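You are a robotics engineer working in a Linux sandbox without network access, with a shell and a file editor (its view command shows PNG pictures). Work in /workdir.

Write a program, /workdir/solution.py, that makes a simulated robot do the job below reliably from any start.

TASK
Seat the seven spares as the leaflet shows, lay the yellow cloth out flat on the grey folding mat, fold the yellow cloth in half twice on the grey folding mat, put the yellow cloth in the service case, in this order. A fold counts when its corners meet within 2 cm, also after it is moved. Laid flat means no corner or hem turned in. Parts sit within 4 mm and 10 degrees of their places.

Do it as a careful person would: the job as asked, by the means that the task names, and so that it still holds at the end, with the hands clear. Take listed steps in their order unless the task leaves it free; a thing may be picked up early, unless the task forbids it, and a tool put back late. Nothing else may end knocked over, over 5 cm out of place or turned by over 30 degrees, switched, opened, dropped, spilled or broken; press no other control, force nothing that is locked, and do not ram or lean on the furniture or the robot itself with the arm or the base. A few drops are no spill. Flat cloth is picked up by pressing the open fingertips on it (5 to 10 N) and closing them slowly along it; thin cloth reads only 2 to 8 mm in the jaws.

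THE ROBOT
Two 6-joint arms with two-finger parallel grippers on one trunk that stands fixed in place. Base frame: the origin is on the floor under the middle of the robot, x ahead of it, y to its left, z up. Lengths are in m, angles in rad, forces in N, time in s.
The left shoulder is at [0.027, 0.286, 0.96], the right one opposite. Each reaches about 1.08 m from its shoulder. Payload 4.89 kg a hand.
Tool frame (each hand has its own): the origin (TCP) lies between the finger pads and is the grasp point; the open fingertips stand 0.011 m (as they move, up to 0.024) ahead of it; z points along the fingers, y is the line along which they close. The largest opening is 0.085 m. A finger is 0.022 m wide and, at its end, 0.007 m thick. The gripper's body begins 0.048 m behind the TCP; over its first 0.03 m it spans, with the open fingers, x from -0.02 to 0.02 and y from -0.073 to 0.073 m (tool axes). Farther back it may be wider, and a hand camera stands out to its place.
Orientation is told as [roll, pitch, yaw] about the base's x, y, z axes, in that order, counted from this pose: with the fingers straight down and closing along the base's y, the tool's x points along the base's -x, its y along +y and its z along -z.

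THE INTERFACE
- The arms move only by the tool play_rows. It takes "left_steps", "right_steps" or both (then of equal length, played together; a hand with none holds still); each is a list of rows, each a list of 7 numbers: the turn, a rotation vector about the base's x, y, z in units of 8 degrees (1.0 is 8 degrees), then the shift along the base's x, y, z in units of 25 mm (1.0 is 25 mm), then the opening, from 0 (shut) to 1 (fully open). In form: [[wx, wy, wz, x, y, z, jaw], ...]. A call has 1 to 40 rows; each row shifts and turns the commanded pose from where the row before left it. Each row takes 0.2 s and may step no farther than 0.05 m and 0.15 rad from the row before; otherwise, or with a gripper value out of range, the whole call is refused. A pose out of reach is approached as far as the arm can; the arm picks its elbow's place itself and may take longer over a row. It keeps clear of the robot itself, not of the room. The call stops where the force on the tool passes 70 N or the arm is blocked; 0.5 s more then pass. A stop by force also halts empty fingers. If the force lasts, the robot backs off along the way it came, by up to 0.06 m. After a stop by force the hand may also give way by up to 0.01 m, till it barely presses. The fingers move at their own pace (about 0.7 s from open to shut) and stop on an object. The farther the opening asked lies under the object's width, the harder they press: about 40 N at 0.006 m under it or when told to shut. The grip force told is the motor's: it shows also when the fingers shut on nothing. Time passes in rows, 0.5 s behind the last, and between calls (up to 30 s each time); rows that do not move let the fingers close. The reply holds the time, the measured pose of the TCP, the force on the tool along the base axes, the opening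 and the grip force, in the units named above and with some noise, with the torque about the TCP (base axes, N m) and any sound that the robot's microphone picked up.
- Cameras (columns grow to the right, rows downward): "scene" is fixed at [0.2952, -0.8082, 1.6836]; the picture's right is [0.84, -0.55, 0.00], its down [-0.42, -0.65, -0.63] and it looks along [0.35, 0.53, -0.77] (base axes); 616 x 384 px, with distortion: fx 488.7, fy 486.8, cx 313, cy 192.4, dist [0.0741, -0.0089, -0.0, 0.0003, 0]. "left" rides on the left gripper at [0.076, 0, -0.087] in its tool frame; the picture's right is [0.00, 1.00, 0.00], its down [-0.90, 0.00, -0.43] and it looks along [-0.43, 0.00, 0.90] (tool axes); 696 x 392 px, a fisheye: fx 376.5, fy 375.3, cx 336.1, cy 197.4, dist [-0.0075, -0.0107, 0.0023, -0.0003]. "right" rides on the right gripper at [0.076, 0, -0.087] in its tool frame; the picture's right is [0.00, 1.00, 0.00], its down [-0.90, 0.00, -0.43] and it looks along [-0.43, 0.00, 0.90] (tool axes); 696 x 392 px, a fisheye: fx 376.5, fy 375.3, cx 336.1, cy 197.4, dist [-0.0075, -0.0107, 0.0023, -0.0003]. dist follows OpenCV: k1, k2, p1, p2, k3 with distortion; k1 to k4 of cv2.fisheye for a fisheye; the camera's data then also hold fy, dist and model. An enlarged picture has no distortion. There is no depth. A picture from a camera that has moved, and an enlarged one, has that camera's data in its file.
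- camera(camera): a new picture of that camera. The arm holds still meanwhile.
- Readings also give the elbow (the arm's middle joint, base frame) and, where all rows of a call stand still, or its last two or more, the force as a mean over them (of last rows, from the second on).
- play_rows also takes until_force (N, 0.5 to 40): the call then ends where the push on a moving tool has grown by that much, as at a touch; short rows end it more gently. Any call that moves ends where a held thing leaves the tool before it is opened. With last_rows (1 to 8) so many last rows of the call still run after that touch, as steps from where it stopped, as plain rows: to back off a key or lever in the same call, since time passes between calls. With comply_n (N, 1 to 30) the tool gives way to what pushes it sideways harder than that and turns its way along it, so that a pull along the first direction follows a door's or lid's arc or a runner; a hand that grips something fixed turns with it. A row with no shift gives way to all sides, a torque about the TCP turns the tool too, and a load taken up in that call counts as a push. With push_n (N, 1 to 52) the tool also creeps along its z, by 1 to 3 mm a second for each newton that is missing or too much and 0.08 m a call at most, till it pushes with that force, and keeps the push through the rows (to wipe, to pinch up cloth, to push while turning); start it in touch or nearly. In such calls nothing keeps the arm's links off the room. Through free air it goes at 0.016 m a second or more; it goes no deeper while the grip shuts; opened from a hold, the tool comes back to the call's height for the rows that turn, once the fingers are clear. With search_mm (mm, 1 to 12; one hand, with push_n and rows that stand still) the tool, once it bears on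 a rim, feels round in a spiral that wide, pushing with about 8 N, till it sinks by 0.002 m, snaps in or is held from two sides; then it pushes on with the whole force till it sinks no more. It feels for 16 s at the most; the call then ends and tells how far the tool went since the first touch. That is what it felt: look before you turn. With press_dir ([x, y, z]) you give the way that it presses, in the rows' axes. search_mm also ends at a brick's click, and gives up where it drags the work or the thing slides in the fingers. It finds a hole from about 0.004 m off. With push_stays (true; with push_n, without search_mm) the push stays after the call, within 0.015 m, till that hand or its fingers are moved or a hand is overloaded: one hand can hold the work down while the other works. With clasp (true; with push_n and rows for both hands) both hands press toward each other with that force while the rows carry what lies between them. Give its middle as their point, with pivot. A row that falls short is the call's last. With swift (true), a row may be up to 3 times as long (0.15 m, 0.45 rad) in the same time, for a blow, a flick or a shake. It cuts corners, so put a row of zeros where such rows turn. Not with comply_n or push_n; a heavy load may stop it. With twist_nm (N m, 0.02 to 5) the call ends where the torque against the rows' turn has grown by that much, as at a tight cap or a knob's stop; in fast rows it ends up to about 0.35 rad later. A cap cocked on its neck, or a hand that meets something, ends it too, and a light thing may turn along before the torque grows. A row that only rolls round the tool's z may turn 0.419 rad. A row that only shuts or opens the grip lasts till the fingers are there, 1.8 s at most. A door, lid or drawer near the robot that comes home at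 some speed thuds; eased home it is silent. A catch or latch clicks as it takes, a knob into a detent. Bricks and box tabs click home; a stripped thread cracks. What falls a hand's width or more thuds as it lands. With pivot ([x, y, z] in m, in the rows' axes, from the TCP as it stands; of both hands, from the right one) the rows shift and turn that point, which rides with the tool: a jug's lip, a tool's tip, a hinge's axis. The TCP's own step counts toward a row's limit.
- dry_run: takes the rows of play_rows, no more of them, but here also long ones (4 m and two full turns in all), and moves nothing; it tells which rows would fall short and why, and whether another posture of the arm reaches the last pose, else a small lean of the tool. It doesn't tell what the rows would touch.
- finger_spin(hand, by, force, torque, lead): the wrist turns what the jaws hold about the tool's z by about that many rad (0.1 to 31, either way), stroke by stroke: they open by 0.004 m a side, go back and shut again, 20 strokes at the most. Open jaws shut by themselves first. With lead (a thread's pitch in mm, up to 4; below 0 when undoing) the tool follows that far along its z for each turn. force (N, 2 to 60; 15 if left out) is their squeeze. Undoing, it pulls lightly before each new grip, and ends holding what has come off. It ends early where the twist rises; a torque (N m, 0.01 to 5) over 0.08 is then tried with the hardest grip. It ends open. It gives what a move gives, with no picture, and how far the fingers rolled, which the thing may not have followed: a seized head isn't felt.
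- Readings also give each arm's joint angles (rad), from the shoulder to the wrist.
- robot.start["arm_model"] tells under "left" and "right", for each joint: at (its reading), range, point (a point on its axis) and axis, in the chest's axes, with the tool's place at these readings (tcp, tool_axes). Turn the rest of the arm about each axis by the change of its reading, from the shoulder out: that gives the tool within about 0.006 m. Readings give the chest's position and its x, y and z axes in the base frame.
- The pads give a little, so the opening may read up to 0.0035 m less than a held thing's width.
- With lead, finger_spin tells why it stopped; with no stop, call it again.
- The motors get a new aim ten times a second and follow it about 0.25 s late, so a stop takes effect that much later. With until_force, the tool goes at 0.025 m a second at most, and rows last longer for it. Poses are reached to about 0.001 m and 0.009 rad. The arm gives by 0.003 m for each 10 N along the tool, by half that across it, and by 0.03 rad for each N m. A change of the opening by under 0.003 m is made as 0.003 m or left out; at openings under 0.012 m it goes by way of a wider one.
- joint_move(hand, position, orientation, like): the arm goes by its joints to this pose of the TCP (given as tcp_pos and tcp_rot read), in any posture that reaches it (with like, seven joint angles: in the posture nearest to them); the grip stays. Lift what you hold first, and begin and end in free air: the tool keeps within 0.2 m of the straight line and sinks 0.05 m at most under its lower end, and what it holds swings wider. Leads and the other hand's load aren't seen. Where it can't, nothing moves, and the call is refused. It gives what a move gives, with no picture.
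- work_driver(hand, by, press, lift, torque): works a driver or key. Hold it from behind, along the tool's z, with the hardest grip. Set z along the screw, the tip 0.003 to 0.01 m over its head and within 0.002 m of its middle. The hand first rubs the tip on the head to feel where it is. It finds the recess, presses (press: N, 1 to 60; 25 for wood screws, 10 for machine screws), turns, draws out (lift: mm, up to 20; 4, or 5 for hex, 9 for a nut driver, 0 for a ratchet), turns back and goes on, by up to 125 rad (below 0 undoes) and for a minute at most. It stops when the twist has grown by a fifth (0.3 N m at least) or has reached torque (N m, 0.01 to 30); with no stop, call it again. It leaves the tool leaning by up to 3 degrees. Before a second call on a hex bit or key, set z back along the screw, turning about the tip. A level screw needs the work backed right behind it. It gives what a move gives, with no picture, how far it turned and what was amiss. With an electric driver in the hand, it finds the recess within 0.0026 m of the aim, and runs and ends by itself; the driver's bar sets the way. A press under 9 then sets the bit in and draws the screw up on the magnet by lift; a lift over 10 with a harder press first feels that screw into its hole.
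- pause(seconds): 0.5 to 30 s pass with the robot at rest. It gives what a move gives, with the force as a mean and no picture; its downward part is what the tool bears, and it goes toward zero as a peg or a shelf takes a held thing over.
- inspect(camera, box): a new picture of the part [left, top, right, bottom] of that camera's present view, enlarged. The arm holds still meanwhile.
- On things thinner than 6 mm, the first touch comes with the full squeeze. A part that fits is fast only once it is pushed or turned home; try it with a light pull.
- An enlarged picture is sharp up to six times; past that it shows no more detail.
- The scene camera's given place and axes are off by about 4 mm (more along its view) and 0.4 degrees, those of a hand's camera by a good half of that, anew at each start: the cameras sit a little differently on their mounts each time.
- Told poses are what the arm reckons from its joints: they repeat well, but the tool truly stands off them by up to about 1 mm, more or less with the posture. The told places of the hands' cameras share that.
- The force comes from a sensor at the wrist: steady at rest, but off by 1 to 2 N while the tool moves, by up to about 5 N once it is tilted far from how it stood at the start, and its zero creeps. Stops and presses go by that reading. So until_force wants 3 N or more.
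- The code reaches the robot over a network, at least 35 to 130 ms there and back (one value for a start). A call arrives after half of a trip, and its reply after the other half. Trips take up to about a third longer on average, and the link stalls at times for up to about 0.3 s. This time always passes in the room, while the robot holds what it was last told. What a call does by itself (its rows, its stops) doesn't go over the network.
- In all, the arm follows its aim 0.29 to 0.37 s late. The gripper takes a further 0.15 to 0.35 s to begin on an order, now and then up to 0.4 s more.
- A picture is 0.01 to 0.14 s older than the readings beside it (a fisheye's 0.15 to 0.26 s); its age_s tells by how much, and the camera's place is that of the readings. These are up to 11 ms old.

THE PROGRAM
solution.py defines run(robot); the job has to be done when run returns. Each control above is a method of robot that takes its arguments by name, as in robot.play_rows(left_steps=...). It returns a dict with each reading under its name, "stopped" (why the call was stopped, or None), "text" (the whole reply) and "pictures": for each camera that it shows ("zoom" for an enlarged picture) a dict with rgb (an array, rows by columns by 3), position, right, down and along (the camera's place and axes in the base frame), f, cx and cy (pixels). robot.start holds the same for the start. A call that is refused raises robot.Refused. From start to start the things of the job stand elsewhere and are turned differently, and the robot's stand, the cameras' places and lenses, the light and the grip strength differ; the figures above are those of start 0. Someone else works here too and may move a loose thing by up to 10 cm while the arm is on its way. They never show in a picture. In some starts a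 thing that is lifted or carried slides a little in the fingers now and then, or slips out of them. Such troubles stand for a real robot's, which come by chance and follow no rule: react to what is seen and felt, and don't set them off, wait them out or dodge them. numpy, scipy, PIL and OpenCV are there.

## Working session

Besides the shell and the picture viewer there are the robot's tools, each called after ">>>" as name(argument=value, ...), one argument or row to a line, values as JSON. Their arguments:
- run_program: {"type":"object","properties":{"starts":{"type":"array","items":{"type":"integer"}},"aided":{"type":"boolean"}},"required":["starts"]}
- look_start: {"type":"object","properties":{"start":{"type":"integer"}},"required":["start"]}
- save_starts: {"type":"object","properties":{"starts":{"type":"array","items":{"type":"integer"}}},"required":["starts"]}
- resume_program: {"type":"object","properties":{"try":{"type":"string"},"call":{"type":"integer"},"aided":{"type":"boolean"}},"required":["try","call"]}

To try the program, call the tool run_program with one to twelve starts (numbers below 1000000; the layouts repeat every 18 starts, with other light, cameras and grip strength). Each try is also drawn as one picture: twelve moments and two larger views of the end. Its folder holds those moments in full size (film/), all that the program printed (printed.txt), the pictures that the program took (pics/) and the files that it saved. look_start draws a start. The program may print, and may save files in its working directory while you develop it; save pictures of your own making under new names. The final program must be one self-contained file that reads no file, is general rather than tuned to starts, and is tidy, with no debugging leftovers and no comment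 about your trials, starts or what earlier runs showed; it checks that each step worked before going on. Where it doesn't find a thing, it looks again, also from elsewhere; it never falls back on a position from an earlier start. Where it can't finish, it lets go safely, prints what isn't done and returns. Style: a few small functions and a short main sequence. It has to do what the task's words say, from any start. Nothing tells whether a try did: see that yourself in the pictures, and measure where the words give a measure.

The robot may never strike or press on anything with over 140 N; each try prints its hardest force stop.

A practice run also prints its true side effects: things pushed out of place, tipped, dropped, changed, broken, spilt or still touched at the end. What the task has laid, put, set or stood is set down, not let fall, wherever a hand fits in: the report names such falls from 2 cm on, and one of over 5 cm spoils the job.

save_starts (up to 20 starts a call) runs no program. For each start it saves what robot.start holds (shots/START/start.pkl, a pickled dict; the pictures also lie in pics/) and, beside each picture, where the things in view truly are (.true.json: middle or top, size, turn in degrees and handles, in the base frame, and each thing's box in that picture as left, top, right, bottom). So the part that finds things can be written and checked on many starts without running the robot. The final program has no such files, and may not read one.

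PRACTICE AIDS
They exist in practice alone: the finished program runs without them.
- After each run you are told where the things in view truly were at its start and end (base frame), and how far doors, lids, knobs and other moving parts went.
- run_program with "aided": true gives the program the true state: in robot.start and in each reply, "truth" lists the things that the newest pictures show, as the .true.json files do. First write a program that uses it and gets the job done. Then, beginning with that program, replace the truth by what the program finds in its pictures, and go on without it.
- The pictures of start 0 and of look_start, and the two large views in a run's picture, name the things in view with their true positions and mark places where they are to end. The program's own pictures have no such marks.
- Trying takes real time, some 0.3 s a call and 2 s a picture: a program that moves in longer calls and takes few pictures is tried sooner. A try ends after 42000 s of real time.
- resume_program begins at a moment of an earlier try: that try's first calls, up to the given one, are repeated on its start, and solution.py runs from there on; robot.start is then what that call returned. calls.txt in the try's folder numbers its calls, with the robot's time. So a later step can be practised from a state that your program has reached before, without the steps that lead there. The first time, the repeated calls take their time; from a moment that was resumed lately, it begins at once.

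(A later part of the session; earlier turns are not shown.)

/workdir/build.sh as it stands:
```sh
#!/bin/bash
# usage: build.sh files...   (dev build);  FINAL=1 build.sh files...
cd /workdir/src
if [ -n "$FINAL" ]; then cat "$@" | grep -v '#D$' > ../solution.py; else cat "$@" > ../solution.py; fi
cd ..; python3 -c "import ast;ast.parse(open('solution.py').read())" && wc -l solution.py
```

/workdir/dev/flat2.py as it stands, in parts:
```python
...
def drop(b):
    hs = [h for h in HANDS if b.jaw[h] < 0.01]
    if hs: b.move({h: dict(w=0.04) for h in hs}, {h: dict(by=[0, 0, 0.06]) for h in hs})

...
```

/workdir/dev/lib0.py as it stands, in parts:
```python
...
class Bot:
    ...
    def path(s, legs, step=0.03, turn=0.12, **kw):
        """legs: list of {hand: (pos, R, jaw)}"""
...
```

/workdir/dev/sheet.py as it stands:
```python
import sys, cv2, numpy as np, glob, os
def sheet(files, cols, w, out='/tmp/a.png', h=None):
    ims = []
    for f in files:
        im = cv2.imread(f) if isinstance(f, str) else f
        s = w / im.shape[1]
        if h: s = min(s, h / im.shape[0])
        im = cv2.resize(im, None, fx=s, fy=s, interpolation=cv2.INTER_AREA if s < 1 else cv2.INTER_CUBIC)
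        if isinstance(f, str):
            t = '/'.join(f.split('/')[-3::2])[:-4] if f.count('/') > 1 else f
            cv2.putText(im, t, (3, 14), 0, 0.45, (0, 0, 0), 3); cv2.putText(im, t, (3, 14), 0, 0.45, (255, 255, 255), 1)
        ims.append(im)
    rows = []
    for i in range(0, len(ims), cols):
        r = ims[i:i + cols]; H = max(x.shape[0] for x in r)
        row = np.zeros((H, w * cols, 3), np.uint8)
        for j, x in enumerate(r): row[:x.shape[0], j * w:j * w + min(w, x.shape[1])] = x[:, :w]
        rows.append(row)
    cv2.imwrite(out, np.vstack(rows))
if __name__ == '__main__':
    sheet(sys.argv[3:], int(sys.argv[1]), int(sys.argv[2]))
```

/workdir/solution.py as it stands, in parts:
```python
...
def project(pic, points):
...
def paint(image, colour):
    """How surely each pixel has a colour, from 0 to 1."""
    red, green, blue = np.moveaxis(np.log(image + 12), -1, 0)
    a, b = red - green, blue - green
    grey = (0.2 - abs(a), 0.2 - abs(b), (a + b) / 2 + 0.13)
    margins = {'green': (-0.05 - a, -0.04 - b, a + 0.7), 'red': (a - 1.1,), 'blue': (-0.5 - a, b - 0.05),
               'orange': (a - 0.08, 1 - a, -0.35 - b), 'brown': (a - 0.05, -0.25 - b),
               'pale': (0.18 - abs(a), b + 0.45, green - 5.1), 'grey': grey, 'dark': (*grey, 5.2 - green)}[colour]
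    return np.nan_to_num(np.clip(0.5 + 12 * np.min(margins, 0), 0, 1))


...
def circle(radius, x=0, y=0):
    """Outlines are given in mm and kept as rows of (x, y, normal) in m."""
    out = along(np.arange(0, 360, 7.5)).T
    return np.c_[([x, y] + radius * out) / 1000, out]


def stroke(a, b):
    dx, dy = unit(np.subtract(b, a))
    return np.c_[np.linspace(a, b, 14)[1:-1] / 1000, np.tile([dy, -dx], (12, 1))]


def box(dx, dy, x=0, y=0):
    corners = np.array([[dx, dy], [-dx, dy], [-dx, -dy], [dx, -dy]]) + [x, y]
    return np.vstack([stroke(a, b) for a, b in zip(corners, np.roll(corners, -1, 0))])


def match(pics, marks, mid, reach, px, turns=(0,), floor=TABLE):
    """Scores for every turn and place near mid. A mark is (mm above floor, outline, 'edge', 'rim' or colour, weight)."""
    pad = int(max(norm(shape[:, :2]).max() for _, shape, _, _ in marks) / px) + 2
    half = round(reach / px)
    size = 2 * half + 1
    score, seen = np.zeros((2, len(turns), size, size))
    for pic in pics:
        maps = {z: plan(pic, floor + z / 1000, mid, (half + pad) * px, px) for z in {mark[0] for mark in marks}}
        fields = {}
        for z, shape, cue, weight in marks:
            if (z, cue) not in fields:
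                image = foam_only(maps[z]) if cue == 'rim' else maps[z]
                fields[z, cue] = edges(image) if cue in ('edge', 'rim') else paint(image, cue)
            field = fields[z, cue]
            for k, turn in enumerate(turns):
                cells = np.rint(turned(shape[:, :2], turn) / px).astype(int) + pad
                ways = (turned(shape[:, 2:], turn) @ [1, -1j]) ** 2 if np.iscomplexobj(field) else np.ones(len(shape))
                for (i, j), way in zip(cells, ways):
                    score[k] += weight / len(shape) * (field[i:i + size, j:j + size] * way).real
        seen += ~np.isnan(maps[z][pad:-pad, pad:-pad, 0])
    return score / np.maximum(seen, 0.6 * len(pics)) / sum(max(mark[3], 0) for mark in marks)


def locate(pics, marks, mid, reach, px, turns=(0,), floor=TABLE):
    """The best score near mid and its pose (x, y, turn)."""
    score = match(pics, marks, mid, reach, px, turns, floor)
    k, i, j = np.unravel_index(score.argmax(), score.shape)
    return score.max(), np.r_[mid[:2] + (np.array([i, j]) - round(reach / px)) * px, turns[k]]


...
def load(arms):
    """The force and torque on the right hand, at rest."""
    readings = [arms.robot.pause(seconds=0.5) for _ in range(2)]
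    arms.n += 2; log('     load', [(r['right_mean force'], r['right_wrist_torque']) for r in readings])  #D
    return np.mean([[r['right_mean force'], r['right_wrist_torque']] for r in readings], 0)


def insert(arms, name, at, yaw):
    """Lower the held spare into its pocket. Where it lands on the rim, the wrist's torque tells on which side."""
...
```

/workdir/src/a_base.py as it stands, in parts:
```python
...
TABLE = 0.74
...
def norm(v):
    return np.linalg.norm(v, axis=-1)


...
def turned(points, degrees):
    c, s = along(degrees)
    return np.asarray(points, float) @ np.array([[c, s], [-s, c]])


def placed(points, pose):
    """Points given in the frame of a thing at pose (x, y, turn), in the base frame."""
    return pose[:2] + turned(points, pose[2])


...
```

View /tmp/a.png

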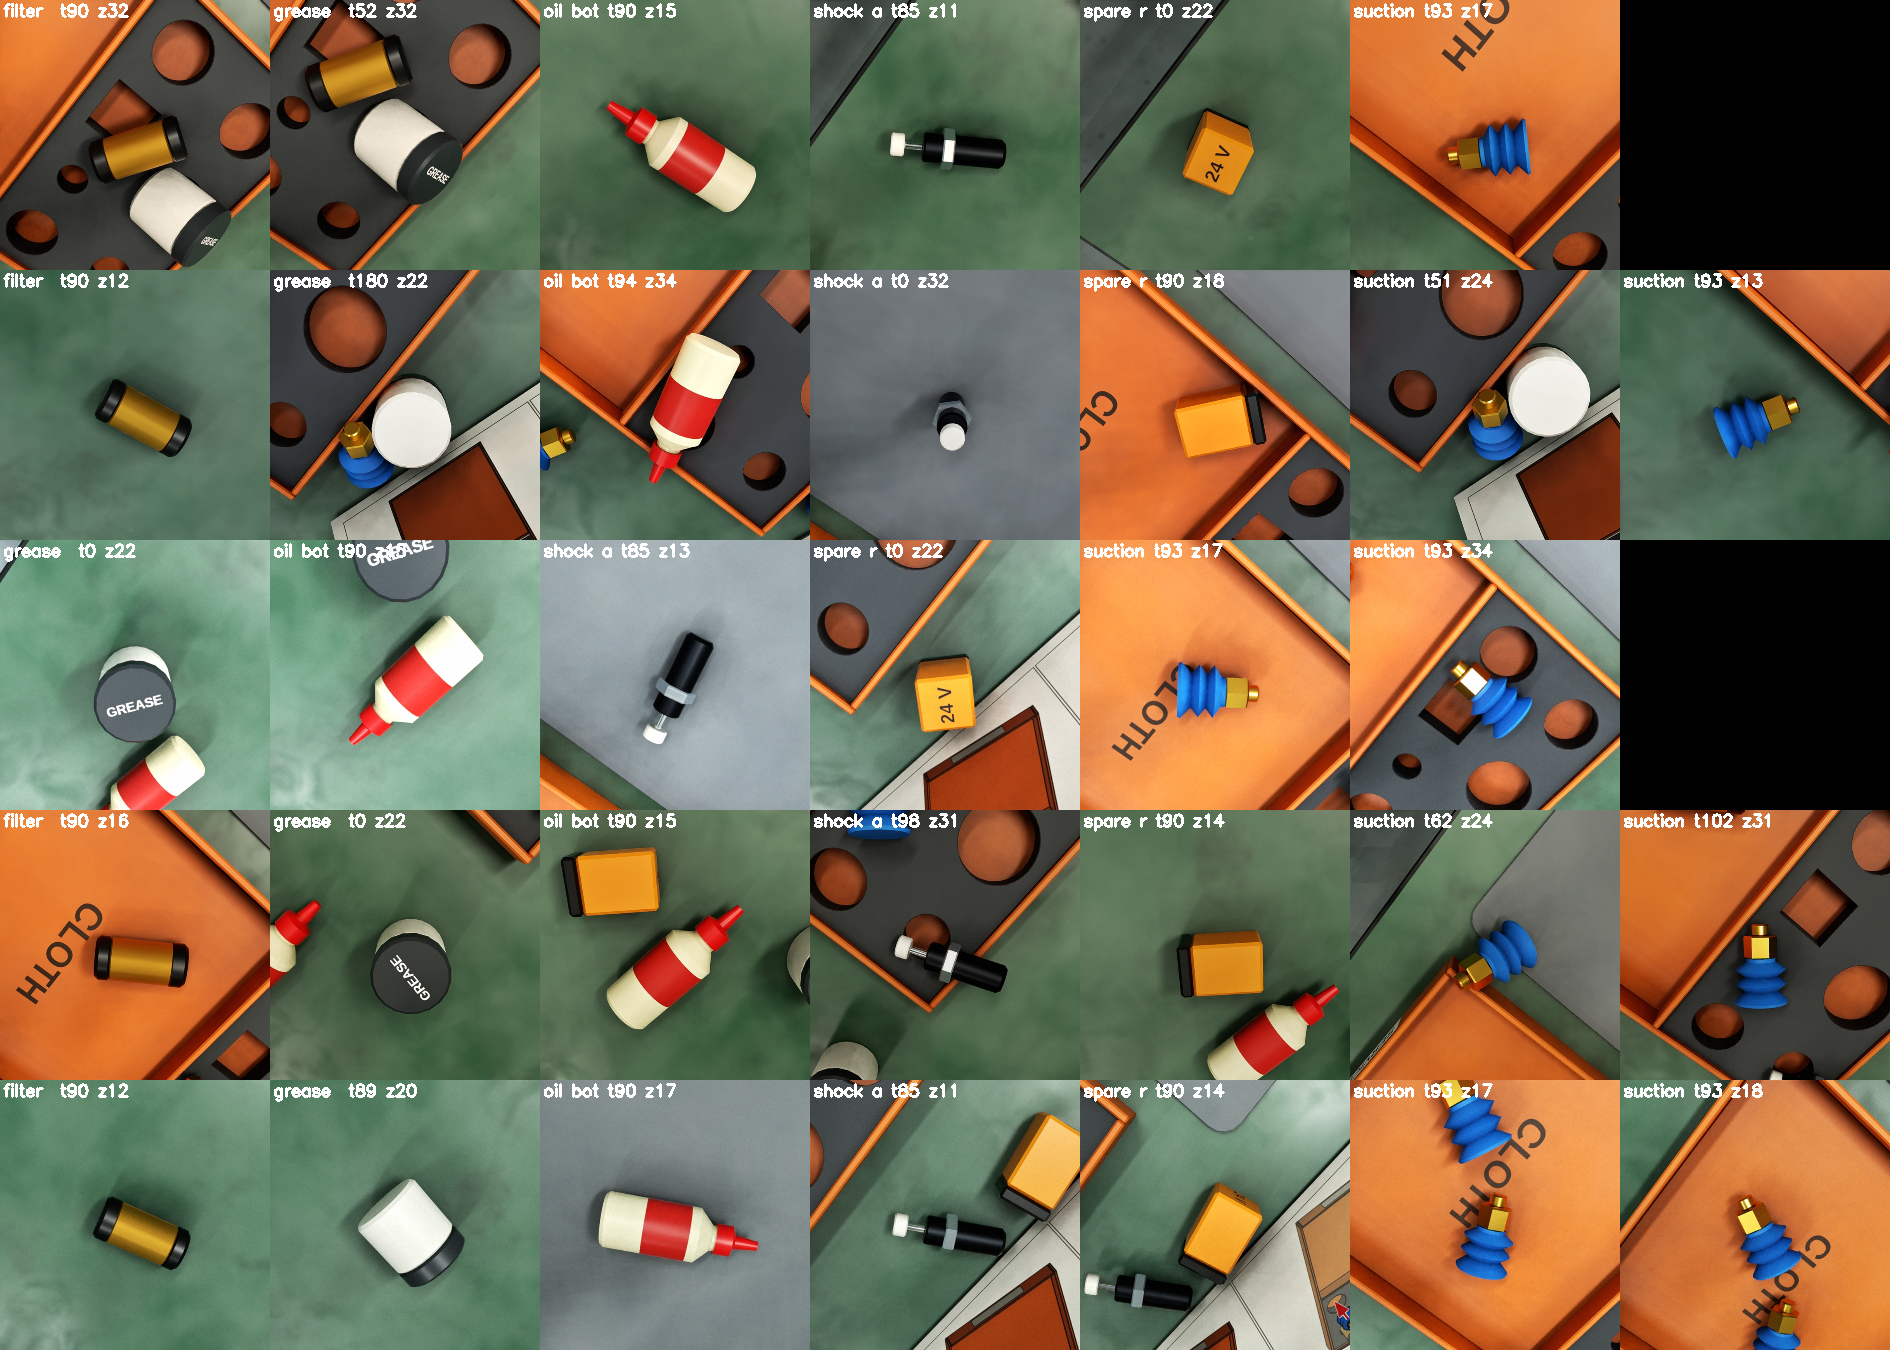

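```bash
cd /workdir; python3 - <<'E'
s=open('src/b_see.py').read()
s=s.replace('''    return np.c_[np.linspace(a, b, 14)[1:-1] / 1000, np.tile([dy, -dx], (12, 1))]''','''    count = int(np.clip(norm(np.subtract(b, a)) / 2.5, 2, 14))
    return np.c_[np.linspace(a, b, count + 2)[1:-1] / 1000, np.tile([dy, -dx], (count, 1))]''')
s=s.replace("    score, seen = np.zeros((2, len(turns), size, size))","    score, seen = np.zeros((len(turns), size, size), np.float32), np.zeros((size, size))")
s=s.replace('''                for (i, j), way in zip(cells, ways):
                    score[k] += weight / len(shape) * (field[i:i + size, j:j + size] * way).real''','''                for (i, j), way in zip(cells, (ways * weight / len(shape)).tolist()):
                    score[k] += (field[i:i + size, j:j + size] * way).real''')
s=s.replace("green - 5.1)","green - 5)")
open('src/b_see.py','w').write(s)
E
cat > src/c_spares.py <<'E'


# ---------------------------------------------------------------- the case, the mat and the spares

# Per spare, in m: radius, height, width between the pads, height of the fingertips over its foot.
SPARES = {'filter': (0.012, 0.049, 0.024, 0.027), 'grease': (0.020, 0.045, 0.040, 0.024),
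          'oil': (0.015, 0.085, 0.030, 0.030), 'shock': (0.010, 0.061, 0.016, 0.034),
          'relay': (0.019, 0.044, 0.028, 0.024), 'cup': (0.015, 0.043, 0.014, 0.026)}
# Its bands from foot to top, in mm: from, to, radius, colour.
BANDS = {'filter': [(0, 6, 12, 'dark'), (6, 41, 11.5, 'brown'), (41, 49, 12, 'dark')],
         'grease': [(0, 34, 19.7, 'pale'), (34, 45, 20, 'dark')],
         'oil': [(0, 20, 15, 'pale'), (20, 46, 15, 'red'), (46, 55, 13, 'pale'), (61, 70, 8.4, 'red')],
         'shock': [(0, 28, 8, 'dark'), (33, 45, 8, 'dark'), (55, 61, 6, 'pale')],
         'relay': [(0, 7, 14, 'dark'), (7, 44, 13.5, 'orange')],
         'cup': [(0, 22, 12, 'blue'), (25, 36, 8, 'brown')]}
LOOKS = {
    ('filter', 'upright'): [(45, circle(12), 'edge', 2), (49, circle(7), 'dark', 1), (25, circle(9), 'green', -1),
                            (49, circle(17), 'dark', -0.4), (49, circle(4), 'pale', -1)],
    ('grease', 'upright'): [(40, circle(20), 'edge', 1.5), (45, circle(16), 'grey', 1), (45, circle(4), 'pale', 0.5),
                            (20, circle(16), 'green', -1), (45, circle(16), 'pale', -0.7)],
    ('oil', 'upright'): [(48, circle(15), 'edge', 1), (67, circle(8.4), 'edge', 1), (70, circle(6), 'red', 1),
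                         (53, circle(12.5), 'pale', 0.6), (20, circle(11), 'green', -1)],
    ('shock', 'upright'): [(58, circle(6), 'edge', 2), (61, circle(3.5), 'pale', 1), (61, circle(9), 'pale', -0.7),
                           (20, circle(5), 'green', -1), (20, circle(6), 'brown', -1), (20, circle(6), 'blue', -1)],
    ('relay', 'upright'): [(43, box(13.4, 13.4), 'edge', 2), (44, box(10, 10), 'orange', 1),
                           (22, circle(10), 'green', -1), (30, circle(28), 'orange', -0.4)],
    ('cup', 'upright'): [(19, circle(14), 'edge', 1), (43, circle(4.3), 'edge', 0.5), (19, circle(12), 'blue', 1.2),
                         (37, circle(5), 'blue', -0.6), (37, circle(5), 'green', -1)],
    ('grease', 'inverted'): [(42, circle(19.7), 'edge', 2), (45, circle(15), 'pale', 1), (45, circle(5), 'dark', -1)],
    ('relay', 'inverted'): [(42, box(14, 14), 'edge', 2), (44, box(10, 10), 'dark', 1), (44, box(18, 18), 'dark', -1)]}


def lying_looks(name):
    """Marks of a spare on its side, about its middle, with its top toward +x."""
    axis, middle = max(band[2] for band in BANDS[name]), SPARES[name][1] * 500
    marks = []
    for a, b, r, colour in BANDS[name]:
        x, half = (a + b) / 2 - middle, (b - a) / 2
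        marks += [(axis + r / 2, box(half, r, x), 'edge', 1), (axis + r, box(0.6 * half, 0.55 * r, x), colour, 1),
                  (axis, box(half + 5, r + 5, x), colour, -0.5)]
    return marks


LOOKS.update({(name, 'lying'): lying_looks(name) for name in SPARES})
E
cat > dev/t4.py <<'E'
import sys, glob, time; sys.path.insert(0, '.'); sys.path.insert(0, 'dev')
import solution as S
from solution import *
from sheet import sheet
NM = {'oil bottle': 'oil', 'grease pot': 'grease', 'filter cartridge': 'filter', 'spare relay': 'relay', 'shock absorber': 'shock', 'suction cup': 'cup'}
def turns(name, state, step): return np.arange(0, 360, step) if state == 'lying' else np.arange(0, 90, step) if name == 'relay' else (0,)
ims = []
for f in sorted(glob.glob('runs/020_*/drop.pkl')):
    D = pickle.load(open(f, 'rb')); case = D['case']; print(f); row = []
    for t, pics in sorted(D['close'], key=lambda c: c[0]['name']):
        name = NM[t['name']]; c = np.array(t['centre']); q = turned(c[:2] - case[:2], -case[2])
        floor = TABLE + (0.019 if 0.037 < q[0] < 0.152 and abs(q[1]) < 0.096 else 0.002)
        out = ''; t0 = time.time(); best = (0,)
        for (n, state), marks in LOOKS.items():
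            if n != name: continue
            mid, far = min(D['sets'], key=lambda s: norm(s[0] - c[:2]))
            M = match(far, marks, mid, 0.3, 0.0015, turns(n, state, 15), floor).max(0)
            grid = mid + np.dstack(np.mgrid[-200:201, -200:201]) * 0.0015
            near = np.any([norm(grid - u['centre'][:2]) < 0.03 for u, _ in D['close'] if u['name'] == t['name']], 0)
            s, p = locate(pics, marks, c, 0.015, 0.0006, turns(n, state, 6), floor)
            out += ' | %s far %.2f/%.2f close %.2f' % (state[:3], M[norm(grid - c[:2]) < 0.012].max(), M[~near].max(), s)
            if s > best[0]: best = (s, p, state)
        print('%-6s t%3d' % (name, t['tilt']), out, ' => %s (%.0f %.0f) %.0fs' % (best[2], *((best[1][:2] - c[:2]) * 1000), time.time() - t0))
        im = pics[0]['rgb'][..., ::-1].copy(); p = best[1]; z = c[2]
        a, b = project(pics[0], [[*placed([x, 0], p), z] for x in (-SPARES[name][1] / 2, SPARES[name][1] / 2)]).astype(int)
        if best[2] == 'lying': cv2.arrowedLine(im, tuple(a), tuple(b), (255, 0, 255), 5)
        row.append(cv2.resize(im, (220, 220)))
    ims += row + [row[0] * 0] * (7 - len(row))
sheet(ims, 7, 220)
E
./build.sh a_base.py b_see.py c_spares.py; time python3 dev/t4.py
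```

```text
355 solution.py
runs/020_start20/drop.pkl
filter t 90  | upr far 0.11/0.40 close 0.23 | lyi far 0.53/0.40 close 0.58  => lying (-1 1) 2s
grease t 52  | upr far 0.39/0.43 close 0.48 | inv far 0.16/0.56 close 0.23 | lyi far 0.52/0.38 close 0.49  => lying (-11 -5) 2s
oil    t 90  | upr far 0.20/0.26 close 0.22 | lyi far 0.55/0.30 close 0.62  => lying (0 1) 3s
shock  t 85  | upr far 0.19/0.36 close 0.11 | lyi far 0.68/0.51 close 0.66  => lying (0 1) 2s
relay  t  0  | upr far 0.93/0.49 close 0.82 | inv far 0.57/0.29 close 0.39 | lyi far 0.43/0.61 close 0.41  => upright (0 0) 2s
cup    t 93  | upr far 0.30/0.25 close 0.22 | lyi far 0.60/0.38 close 0.52  => lying (0 -2) 1s
runs/020_start27/drop.pkl
filter t 90  | upr far 0.14/0.35 close 0.09 | lyi far 0.58/0.60 close 0.64  => lying (-1 3) 2s
grease t180  | upr far 0.65/0.49 close 0.73 | inv far 0.85/0.58 close 0.90 | lyi far 0.44/0.52 close 0.48  => inverted (-1 1) 2s
oil    t 94  | upr far 0.20/0.26 close 0.29 | lyi far 0.58/0.29 close 0.64  => lying (-1 1) 3s
shock  t  0  | upr far 0.74/0.31 close 0.86 | lyi far 0.36/0.42 close 0.32  => upright (0 1) 2s
relay  t 90  | upr far 0.48/0.50 close 0.44 | inv far 0.22/0.33 close 0.21 | lyi far 0.61/0.51 close 0.61  => lying (1 0) 2s
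cup    t 51  | upr far 0.26/0.26 close 0.29 | lyi far 0.53/0.43 close 0.57  => lying (4 -1) 1s
cup    t 93  | upr far 0.32/0.26 close 0.23 | lyi far 0.71/0.41 close 0.68  => lying (-2 2) 1s
runs/020_start29/drop.pkl
grease t  0  | upr far 0.64/0.47 close 0.59 | inv far 0.23/0.48 close 0.50 | lyi far 0.38/0.44 close 0.30  => upright (1 0) 2s
oil    t 90  | upr far 0.23/0.27 close 0.21 | lyi far 0.59/0.27 close 0.63  => lying (-2 1) 3s
shock  t 85  | upr far 0.19/0.30 close 0.22 | lyi far 0.54/0.46 close 0.48  => lying (-1 1) 2s
relay  t  0  | upr far 0.68/0.48 close 0.70 | inv far 0.32/0.37 close 0.32 | lyi far 0.44/0.48 close 0.49  => upright (-1 1) 2s
cup    t 93  | upr far 0.27/0.23 close 0.27 | lyi far 0.57/0.37 close 0.54  => lying (1 2) 1s
cup    t 93  | upr far 0.29/0.18 close 0.25 | lyi far 0.44/0.36 close 0.53  => lying (0 -1) 2s
runs/020_start32/drop.pkl
filter t 90  | upr far 0.16/0.37 close 0.17 | lyi far 0.47/0.51 close 0.56  => lying (0 1) 2s
grease t  0  | upr far 0.59/0.43 close 0.58 | inv far 0.12/0.49 close 0.33 | lyi far 0.34/0.44 close 0.38  => upright (2 1) 2s
oil    t 90  | upr far 0.19/0.24 close 0.25 | lyi far 0.59/0.27 close 0.60  => lying (-2 1) 3s
shock  t 98  | upr far 0.06/0.32 close 0.09 | lyi far 0.50/0.45 close 0.69  => lying (1 1) 2s
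relay  t 90  | upr far 0.63/0.51 close 0.47 | inv far 0.30/0.32 close 0.22 | lyi far 0.72/0.57 close 0.80  => lying (1 0) 2s
cup    t 62  | upr far 0.25/0.24 close 0.32 | lyi far 0.60/0.37 close 0.53  => lying (2 2) 1s
cup    t102  | upr far 0.27/0.15 close 0.25 | lyi far 0.52/0.36 close 0.64  => lying (-2 0) 1s
runs/020_start35/drop.pkl
filter t 90  | upr far 0.08/0.32 close 0.08 | lyi far 0.48/0.57 close 0.58  => lying (-1 2) 2s
grease t 89  | upr far 0.43/0.45 close 0.41 | inv far 0.55/0.61 close 0.48 | lyi far 0.69/0.41 close 0.61  => lying (1 -3) 2s
oil    t 90  | upr far 0.14/0.26 close 0.20 | lyi far 0.59/0.42 close 0.61  => lying (0 0) 3s
shock  t 85  | upr far 0.14/0.32 close 0.05 | lyi far 0.60/0.44 close 0.71  => lying (0 1) 2s
relay  t 90  | upr far 0.56/0.49 close 0.57 | inv far 0.20/0.29 close 0.19 | lyi far 0.67/0.50 close 0.64  => lying (1 -1) 2s
cup    t 93  | upr far 0.26/0.24 close 0.24 | lyi far 0.55/0.37 close 0.53  => lying (-1 2) 2s
cup    t 93  | upr far 0.26/0.24 close 0.24 | lyi far 0.59/0.37 close 0.56  => lying (1 0) 1s
real	1m6.585s
user	1m6.722s
sys	0m1.018s
```

View /tmp/a.png

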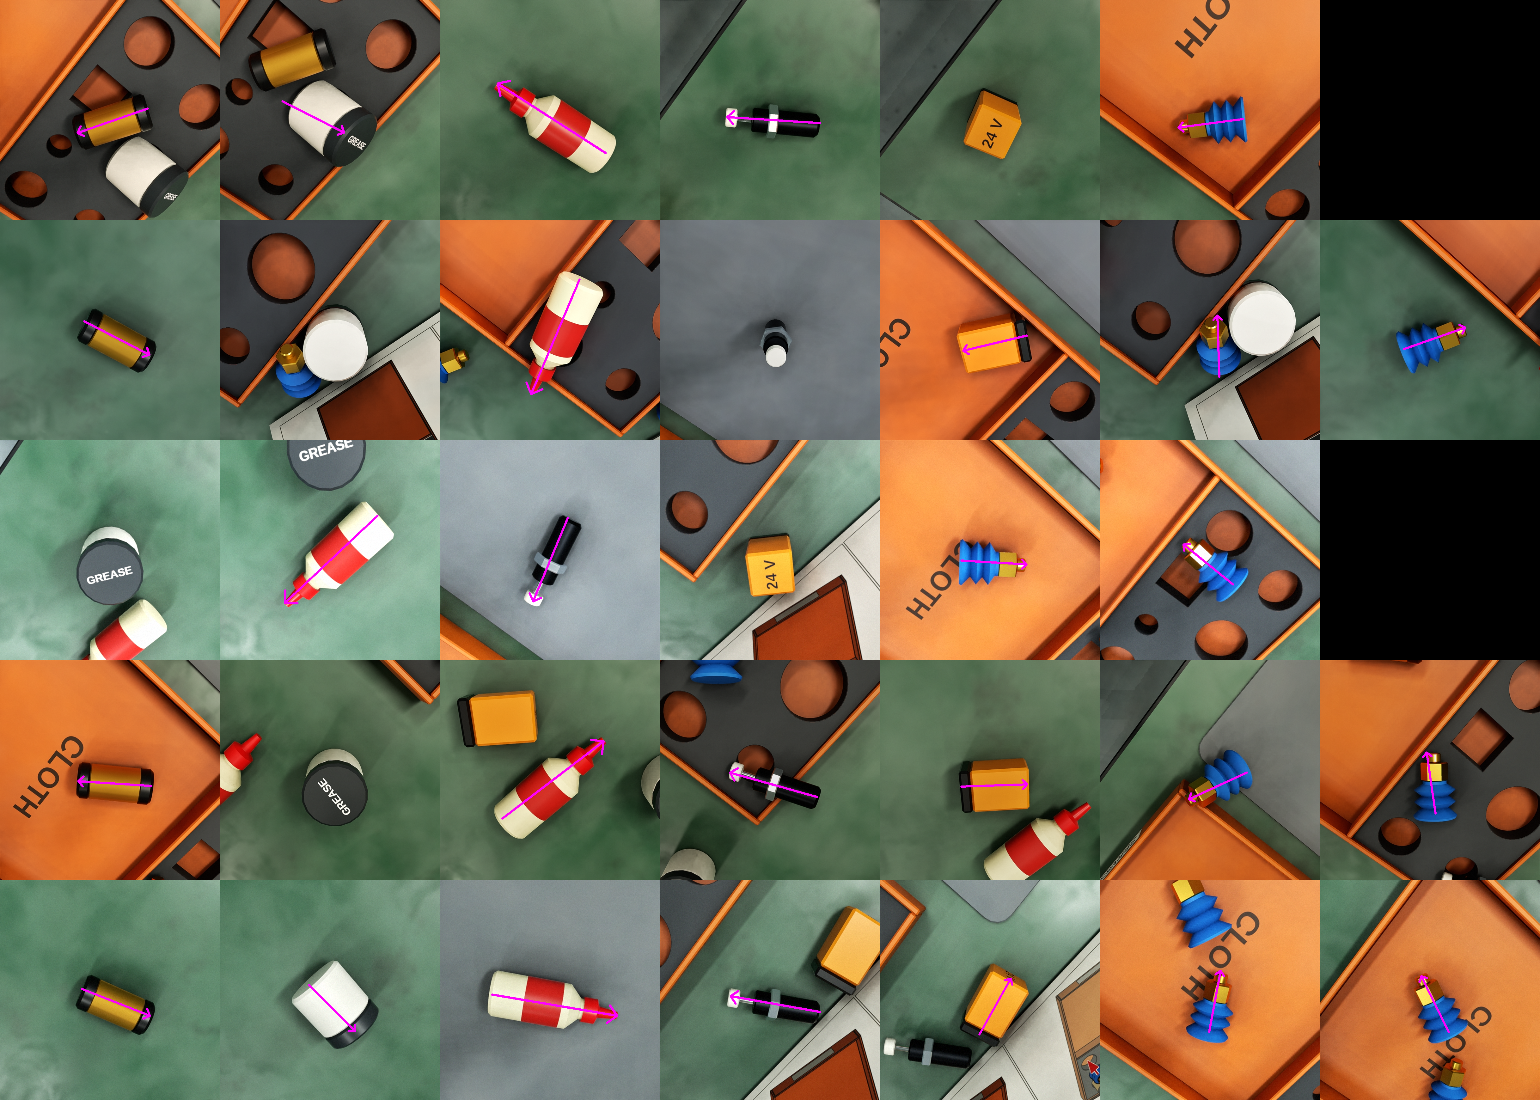

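```bash
cd /workdir; ls; ls src dev; cat build.sh; cat src/a_base.py
```

```text
build.sh
dev
pics
runs
shots
solution.py
src
start0
dev:
cal0.py
cal1.py
col.py
e1.py
e2.py
e3.py
e4.py
e5.py
e6.py
e7.py
e8.py
e9.py
flat1.py
flat2.py
lib0.py
lib1.py
lib2.py
pin.py
prof.py
see.py
sheet.py
sp.py
t1.py
t2.py
t3.py
t4.py
vis0.py

src:
a_base.py
b_see.py
c_spares.py
m_cal.py
m_drop.py
m_spares.py
#!/bin/bash
# usage: build.sh files...   (dev build);  FINAL=1 build.sh files...
cd /workdir/src
if [ -n "$FINAL" ]; then cat "$@" | grep -v '#D$' > ../solution.py; else cat "$@" > ../solution.py; fi
cd ..; python3 -c "import ast;ast.parse(open('solution.py').read())" && wc -l solution.py
"""Pack the service case: seat the seven spares, then flatten the cloth, fold it twice and stow it."""
import cv2
import numpy as np
from scipy.ndimage import gaussian_filter1d
from scipy.optimize import least_squares
from scipy.spatial.transform import Rotation
import pickle, time  #D
T0 = time.time()  #D
np.set_printoptions(precision=4, suppress=True, linewidth=200)  #D
def log(*a):  #D
    with open('log.txt', 'a') as f: print(*a, file=f)  #D

HANDS = ('left', 'right')
ARM_ROOT = {'left': np.array([0.06, 0.42, 0.96]), 'right': np.array([0.06, -0.42, 0.96])}
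OPEN = 0.085
TABLE = 0.74


class Unfinished(Exception):
    """A step of the job could not be done."""


# ---------------------------------------------------------------- geometry

def wrap(angle, period=360):
    return (angle + period / 2) % period - period / 2


def heading(v):
    return np.degrees(np.arctan2(v[1], v[0]))


def along(degrees):
    return np.array([np.cos(np.radians(degrees)), np.sin(np.radians(degrees))])


def norm(v):
    return np.linalg.norm(v, axis=-1)


def unit(v):
    return np.asarray(v, float) / (norm(v) + 1e-12)


def turned(points, degrees):
    c, s = along(degrees)
    return np.asarray(points, float) @ np.array([[c, s], [-s, c]])


def placed(points, pose):
    """Points given in the frame of a thing at pose (x, y, turn), in the base frame."""
    return pose[:2] + turned(points, pose[2])


def axes(yaw, pitch=0, roll=0):
    """Tool axes; pitch swings the fingers forward and roll to the left, as seen at that yaw."""
    return Rotation.from_euler('xyz', [roll, -pitch, yaw], degrees=True).as_matrix() @ np.diag([-1, 1, -1])


def tip_ahead(opening):
    return np.interp(opening, [0, 0.02, 0.04, 0.06, OPEN], [0.0245, 0.024, 0.022, 0.0185, 0.011])


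def reaches(hand, point, yaw, pitch=0, roll=0):
    """Whether the upper arm and forearm can span the way to the wrist in this pose."""
    fingers = axes(yaw, pitch, roll)[:, 2]
    wrist = point - 0.2421 * fingers - ARM_ROOT[hand]
    offset = np.degrees(np.arcsin(min(1, 0.134 / norm(wrist[:2]))))
    ahead = np.r_[along(heading(wrist) + (offset if hand == 'left' else -offset)), 0]
    link = unit(np.cross(fingers, [-ahead[1], ahead[0], 0]))
    span = wrist - 0.1 * link * np.sign(link @ ahead)
    return np.hypot(span @ ahead, span[2]) < 0.797


def lean(hand, point, yaw, level=False):
    """The least (pitch, roll) that brings a point within reach; level keeps both fingertips equally high."""
    way = along(heading(point - ARM_ROOT[hand]) - yaw)
    if level:
        way = np.array([np.sign(way[0]), 0])
    return way * next((tilt for tilt in range(50) if reaches(hand, point, yaw, *way * tilt)), 50)


# ---------------------------------------------------------------- the robot

class Arms:
    """Moves and looks. A goal holds any of: p (place), by (shift), yaw, tilt (pitch, roll), w (opening)."""

    def __init__(self, robot):
        self.robot, self.reading = robot, robot.start
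        if 'left_tcp_pos' not in self.reading: self.reading = robot.pause(seconds=0.5)  #D
        self.jaw = {hand: OPEN for hand in HANDS}
        self.jaw = {h: min(OPEN, self.width(h)) if self.width(h) > 0.012 else 0. for h in HANDS}  #D
        self.lens = {hand: robot.camera(camera=hand)['pictures'][hand] for hand in HANDS}
        self.mount = {hand: np.zeros(6) for hand in HANDS}
        self.n = 2; self.truth = None  #D

    def pos(self, hand):
        return np.array(self.reading[hand + '_tcp_pos'])

    def angles(self, hand):
        roll, pitch, yaw = np.degrees(self.reading[hand + '_tcp_rot'])
        middle = -35 if hand == 'left' else 35
        return np.array([middle + wrap(yaw - middle), -pitch, roll])

    def width(self, hand):
        return self.reading[hand + '_width']

    def say(s, tag, *hs):  #D
        for h in hs: log('%3d %4.0fs(%4.0f) %-8s %-5s p=%s a=%s w=%.4f F=%s g=%.0f' % (s.n, s.reading['clock'], time.time() - T0, tag, h, s.pos(h), s.angles(h).round(), s.width(h), np.array(s.reading[h + '_ft_force']), s.reading[h + '_finger_force']))  #D
    def thing(s, name):  #D
        return [t for t in s.truth or [] if name in t['name']]  #D
    def rows(self, legs, step):
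        """Rows for the legs, each a dict of goals by hand, and where they end."""
        now = {hand: np.r_[self.pos(hand), self.angles(hand), self.jaw[hand]]
               for hand in HANDS if any(hand in leg for leg in legs)}
        rows = {hand: [] for hand in now}
        for leg in legs:
            then = {}
            for hand, old in now.items():
                goal = leg.get(hand, {})
                point = goal.get('p', old[:3]) + np.array(goal.get('by', (0, 0, 0)))
                yaw = goal.get('yaw', old[3])
                tilt = goal.get('tilt', lean(hand, point, yaw) if 'p' in goal else old[4:6])
                then[hand] = np.r_[point, yaw, tilt, goal.get('w', old[6])]
            count = leg.get('n') or int(max(max(norm((then[h] - now[h])[:3]) / leg.get('step', step),
                                                norm((then[h] - now[h])[3:6]) / 7.5) for h in now)) + 1
            for hand in now:
                path = np.linspace(now[hand], then[hand], count + 1)
                for a, b in zip(path, path[1:]):
                    turn = Rotation.from_matrix(axes(*b[3:6]) @ axes(*a[3:6]).T).as_rotvec(degrees=True)
                    opening = b[6] if 'n' in leg else then[hand][6]
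                    rows[hand].append(np.r_[turn / 8, (b - a)[:3] / 0.025, np.clip(opening / OPEN, 0, 1)].tolist())
            now = then
        return rows, now

    def move(self, *legs, step=0.045, **options):
        """Play the legs; tells whether every hand got to its goal."""
        rows, end = self.rows(legs, step)
        for first in range(0, len(next(iter(rows.values()))), 40):
            steps = {hand + '_steps': rows[hand][first:first + 40] for hand in rows}
            self.reading = self.robot.play_rows(**steps, **options)
            self.n += 1  #D
            if self.reading['stopped']:
                if 'as much as was asked' not in self.reading['stopped']: log('  STOPPED', self.n, self.reading['stopped'])  #D
                break
        self.jaw.update({hand: end[hand][6] for hand in end})
        for h in end:  #D
            if norm(end[h][:3] - self.pos(h)) > 0.008 and not options: log('  SHORT', self.n, h, end[h], self.pos(h), self.angles(h), [l for l in self.reading['text'].split('\n') if not l.startswith(('left_', 'right_', 'chest', 'clock'))])  #D
        if 'sound' in self.reading['text'] or 'hear' in self.reading['text']: log('  SOUND', self.n, [l for l in self.reading['text'].split('\n') if 'sound' in l or 'hear' in l])  #D
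        return not self.reading['stopped'] and all(norm(end[hand][:3] - self.pos(hand)) < 0.006 for hand in end)

    def go(self, hand, *goals, **options):
        return self.move(*[{hand: goal} for goal in goals], **options)

    def look(self, hand, at=None, radius=None):
        """A still picture from a hand: its whole view, or enlarged round a point."""
        self.reading = self.robot.pause(seconds=0.5)
        if at is None:
            reply = self.robot.camera(camera=hand)
            self.n += 2; self.truth = reply.get('truth')  #D
            return trued(reply['pictures'][hand], self.mount[hand])
        frame = axes(*self.angles(hand))
        right, down, ahead = np.array([[0, 1, 0], [-0.9, 0, -0.43], [-0.43, 0, 0.9]]) @ frame.T
        view = dict(self.lens[hand], position=self.pos(hand) + frame @ [0.076, 0, -0.087],
                    right=right, down=down, along=ahead)
        rim = project(view, [np.add(at, [*radius * along(a), 0]) for a in range(0, 360, 30)])
        low = np.clip(rim.min(0), 0, [636, 332])
        high = np.clip(rim.max(0), low + 60, [696, 392])
        reply = self.robot.inspect(camera=hand, box=[int(v) for v in (*low, *high)])
        self.n += 2; self.truth = reply.get('truth')  #D
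        return trued(reply['pictures']['zoom'], self.mount[hand])

    def view(self, hand, at, radius, height, yaw=0, pitch=0, back=0.03):
        """Bring a hand as nearly over a point as it reaches, height above the table, and look at the point."""
        point = np.r_[at[:2] - along(yaw) * (back + height * np.tan(np.radians(pitch))), TABLE + height]
        while not reaches(hand, point, yaw, *lean(hand, point, yaw).clip(-10, 10) + [pitch, 0]):
            point[:2] -= 0.005 * unit(point[:2] - ARM_ROOT[hand][:2])
        tilt = (pitch, 0) if reaches(hand, point, yaw, pitch) else lean(hand, point, yaw).clip(-10, 10) + [pitch, 0]
        here = self.pos(hand)
        rise = [dict(p=[*here[:2], min(point[2], TABLE + 0.16)])] if here[2] < min(point[2], TABLE + 0.14) - 0.005 else []
        self.go(hand, *rise, dict(p=point, yaw=yaw, tilt=tilt))
        return self.look(hand, at, radius)
```

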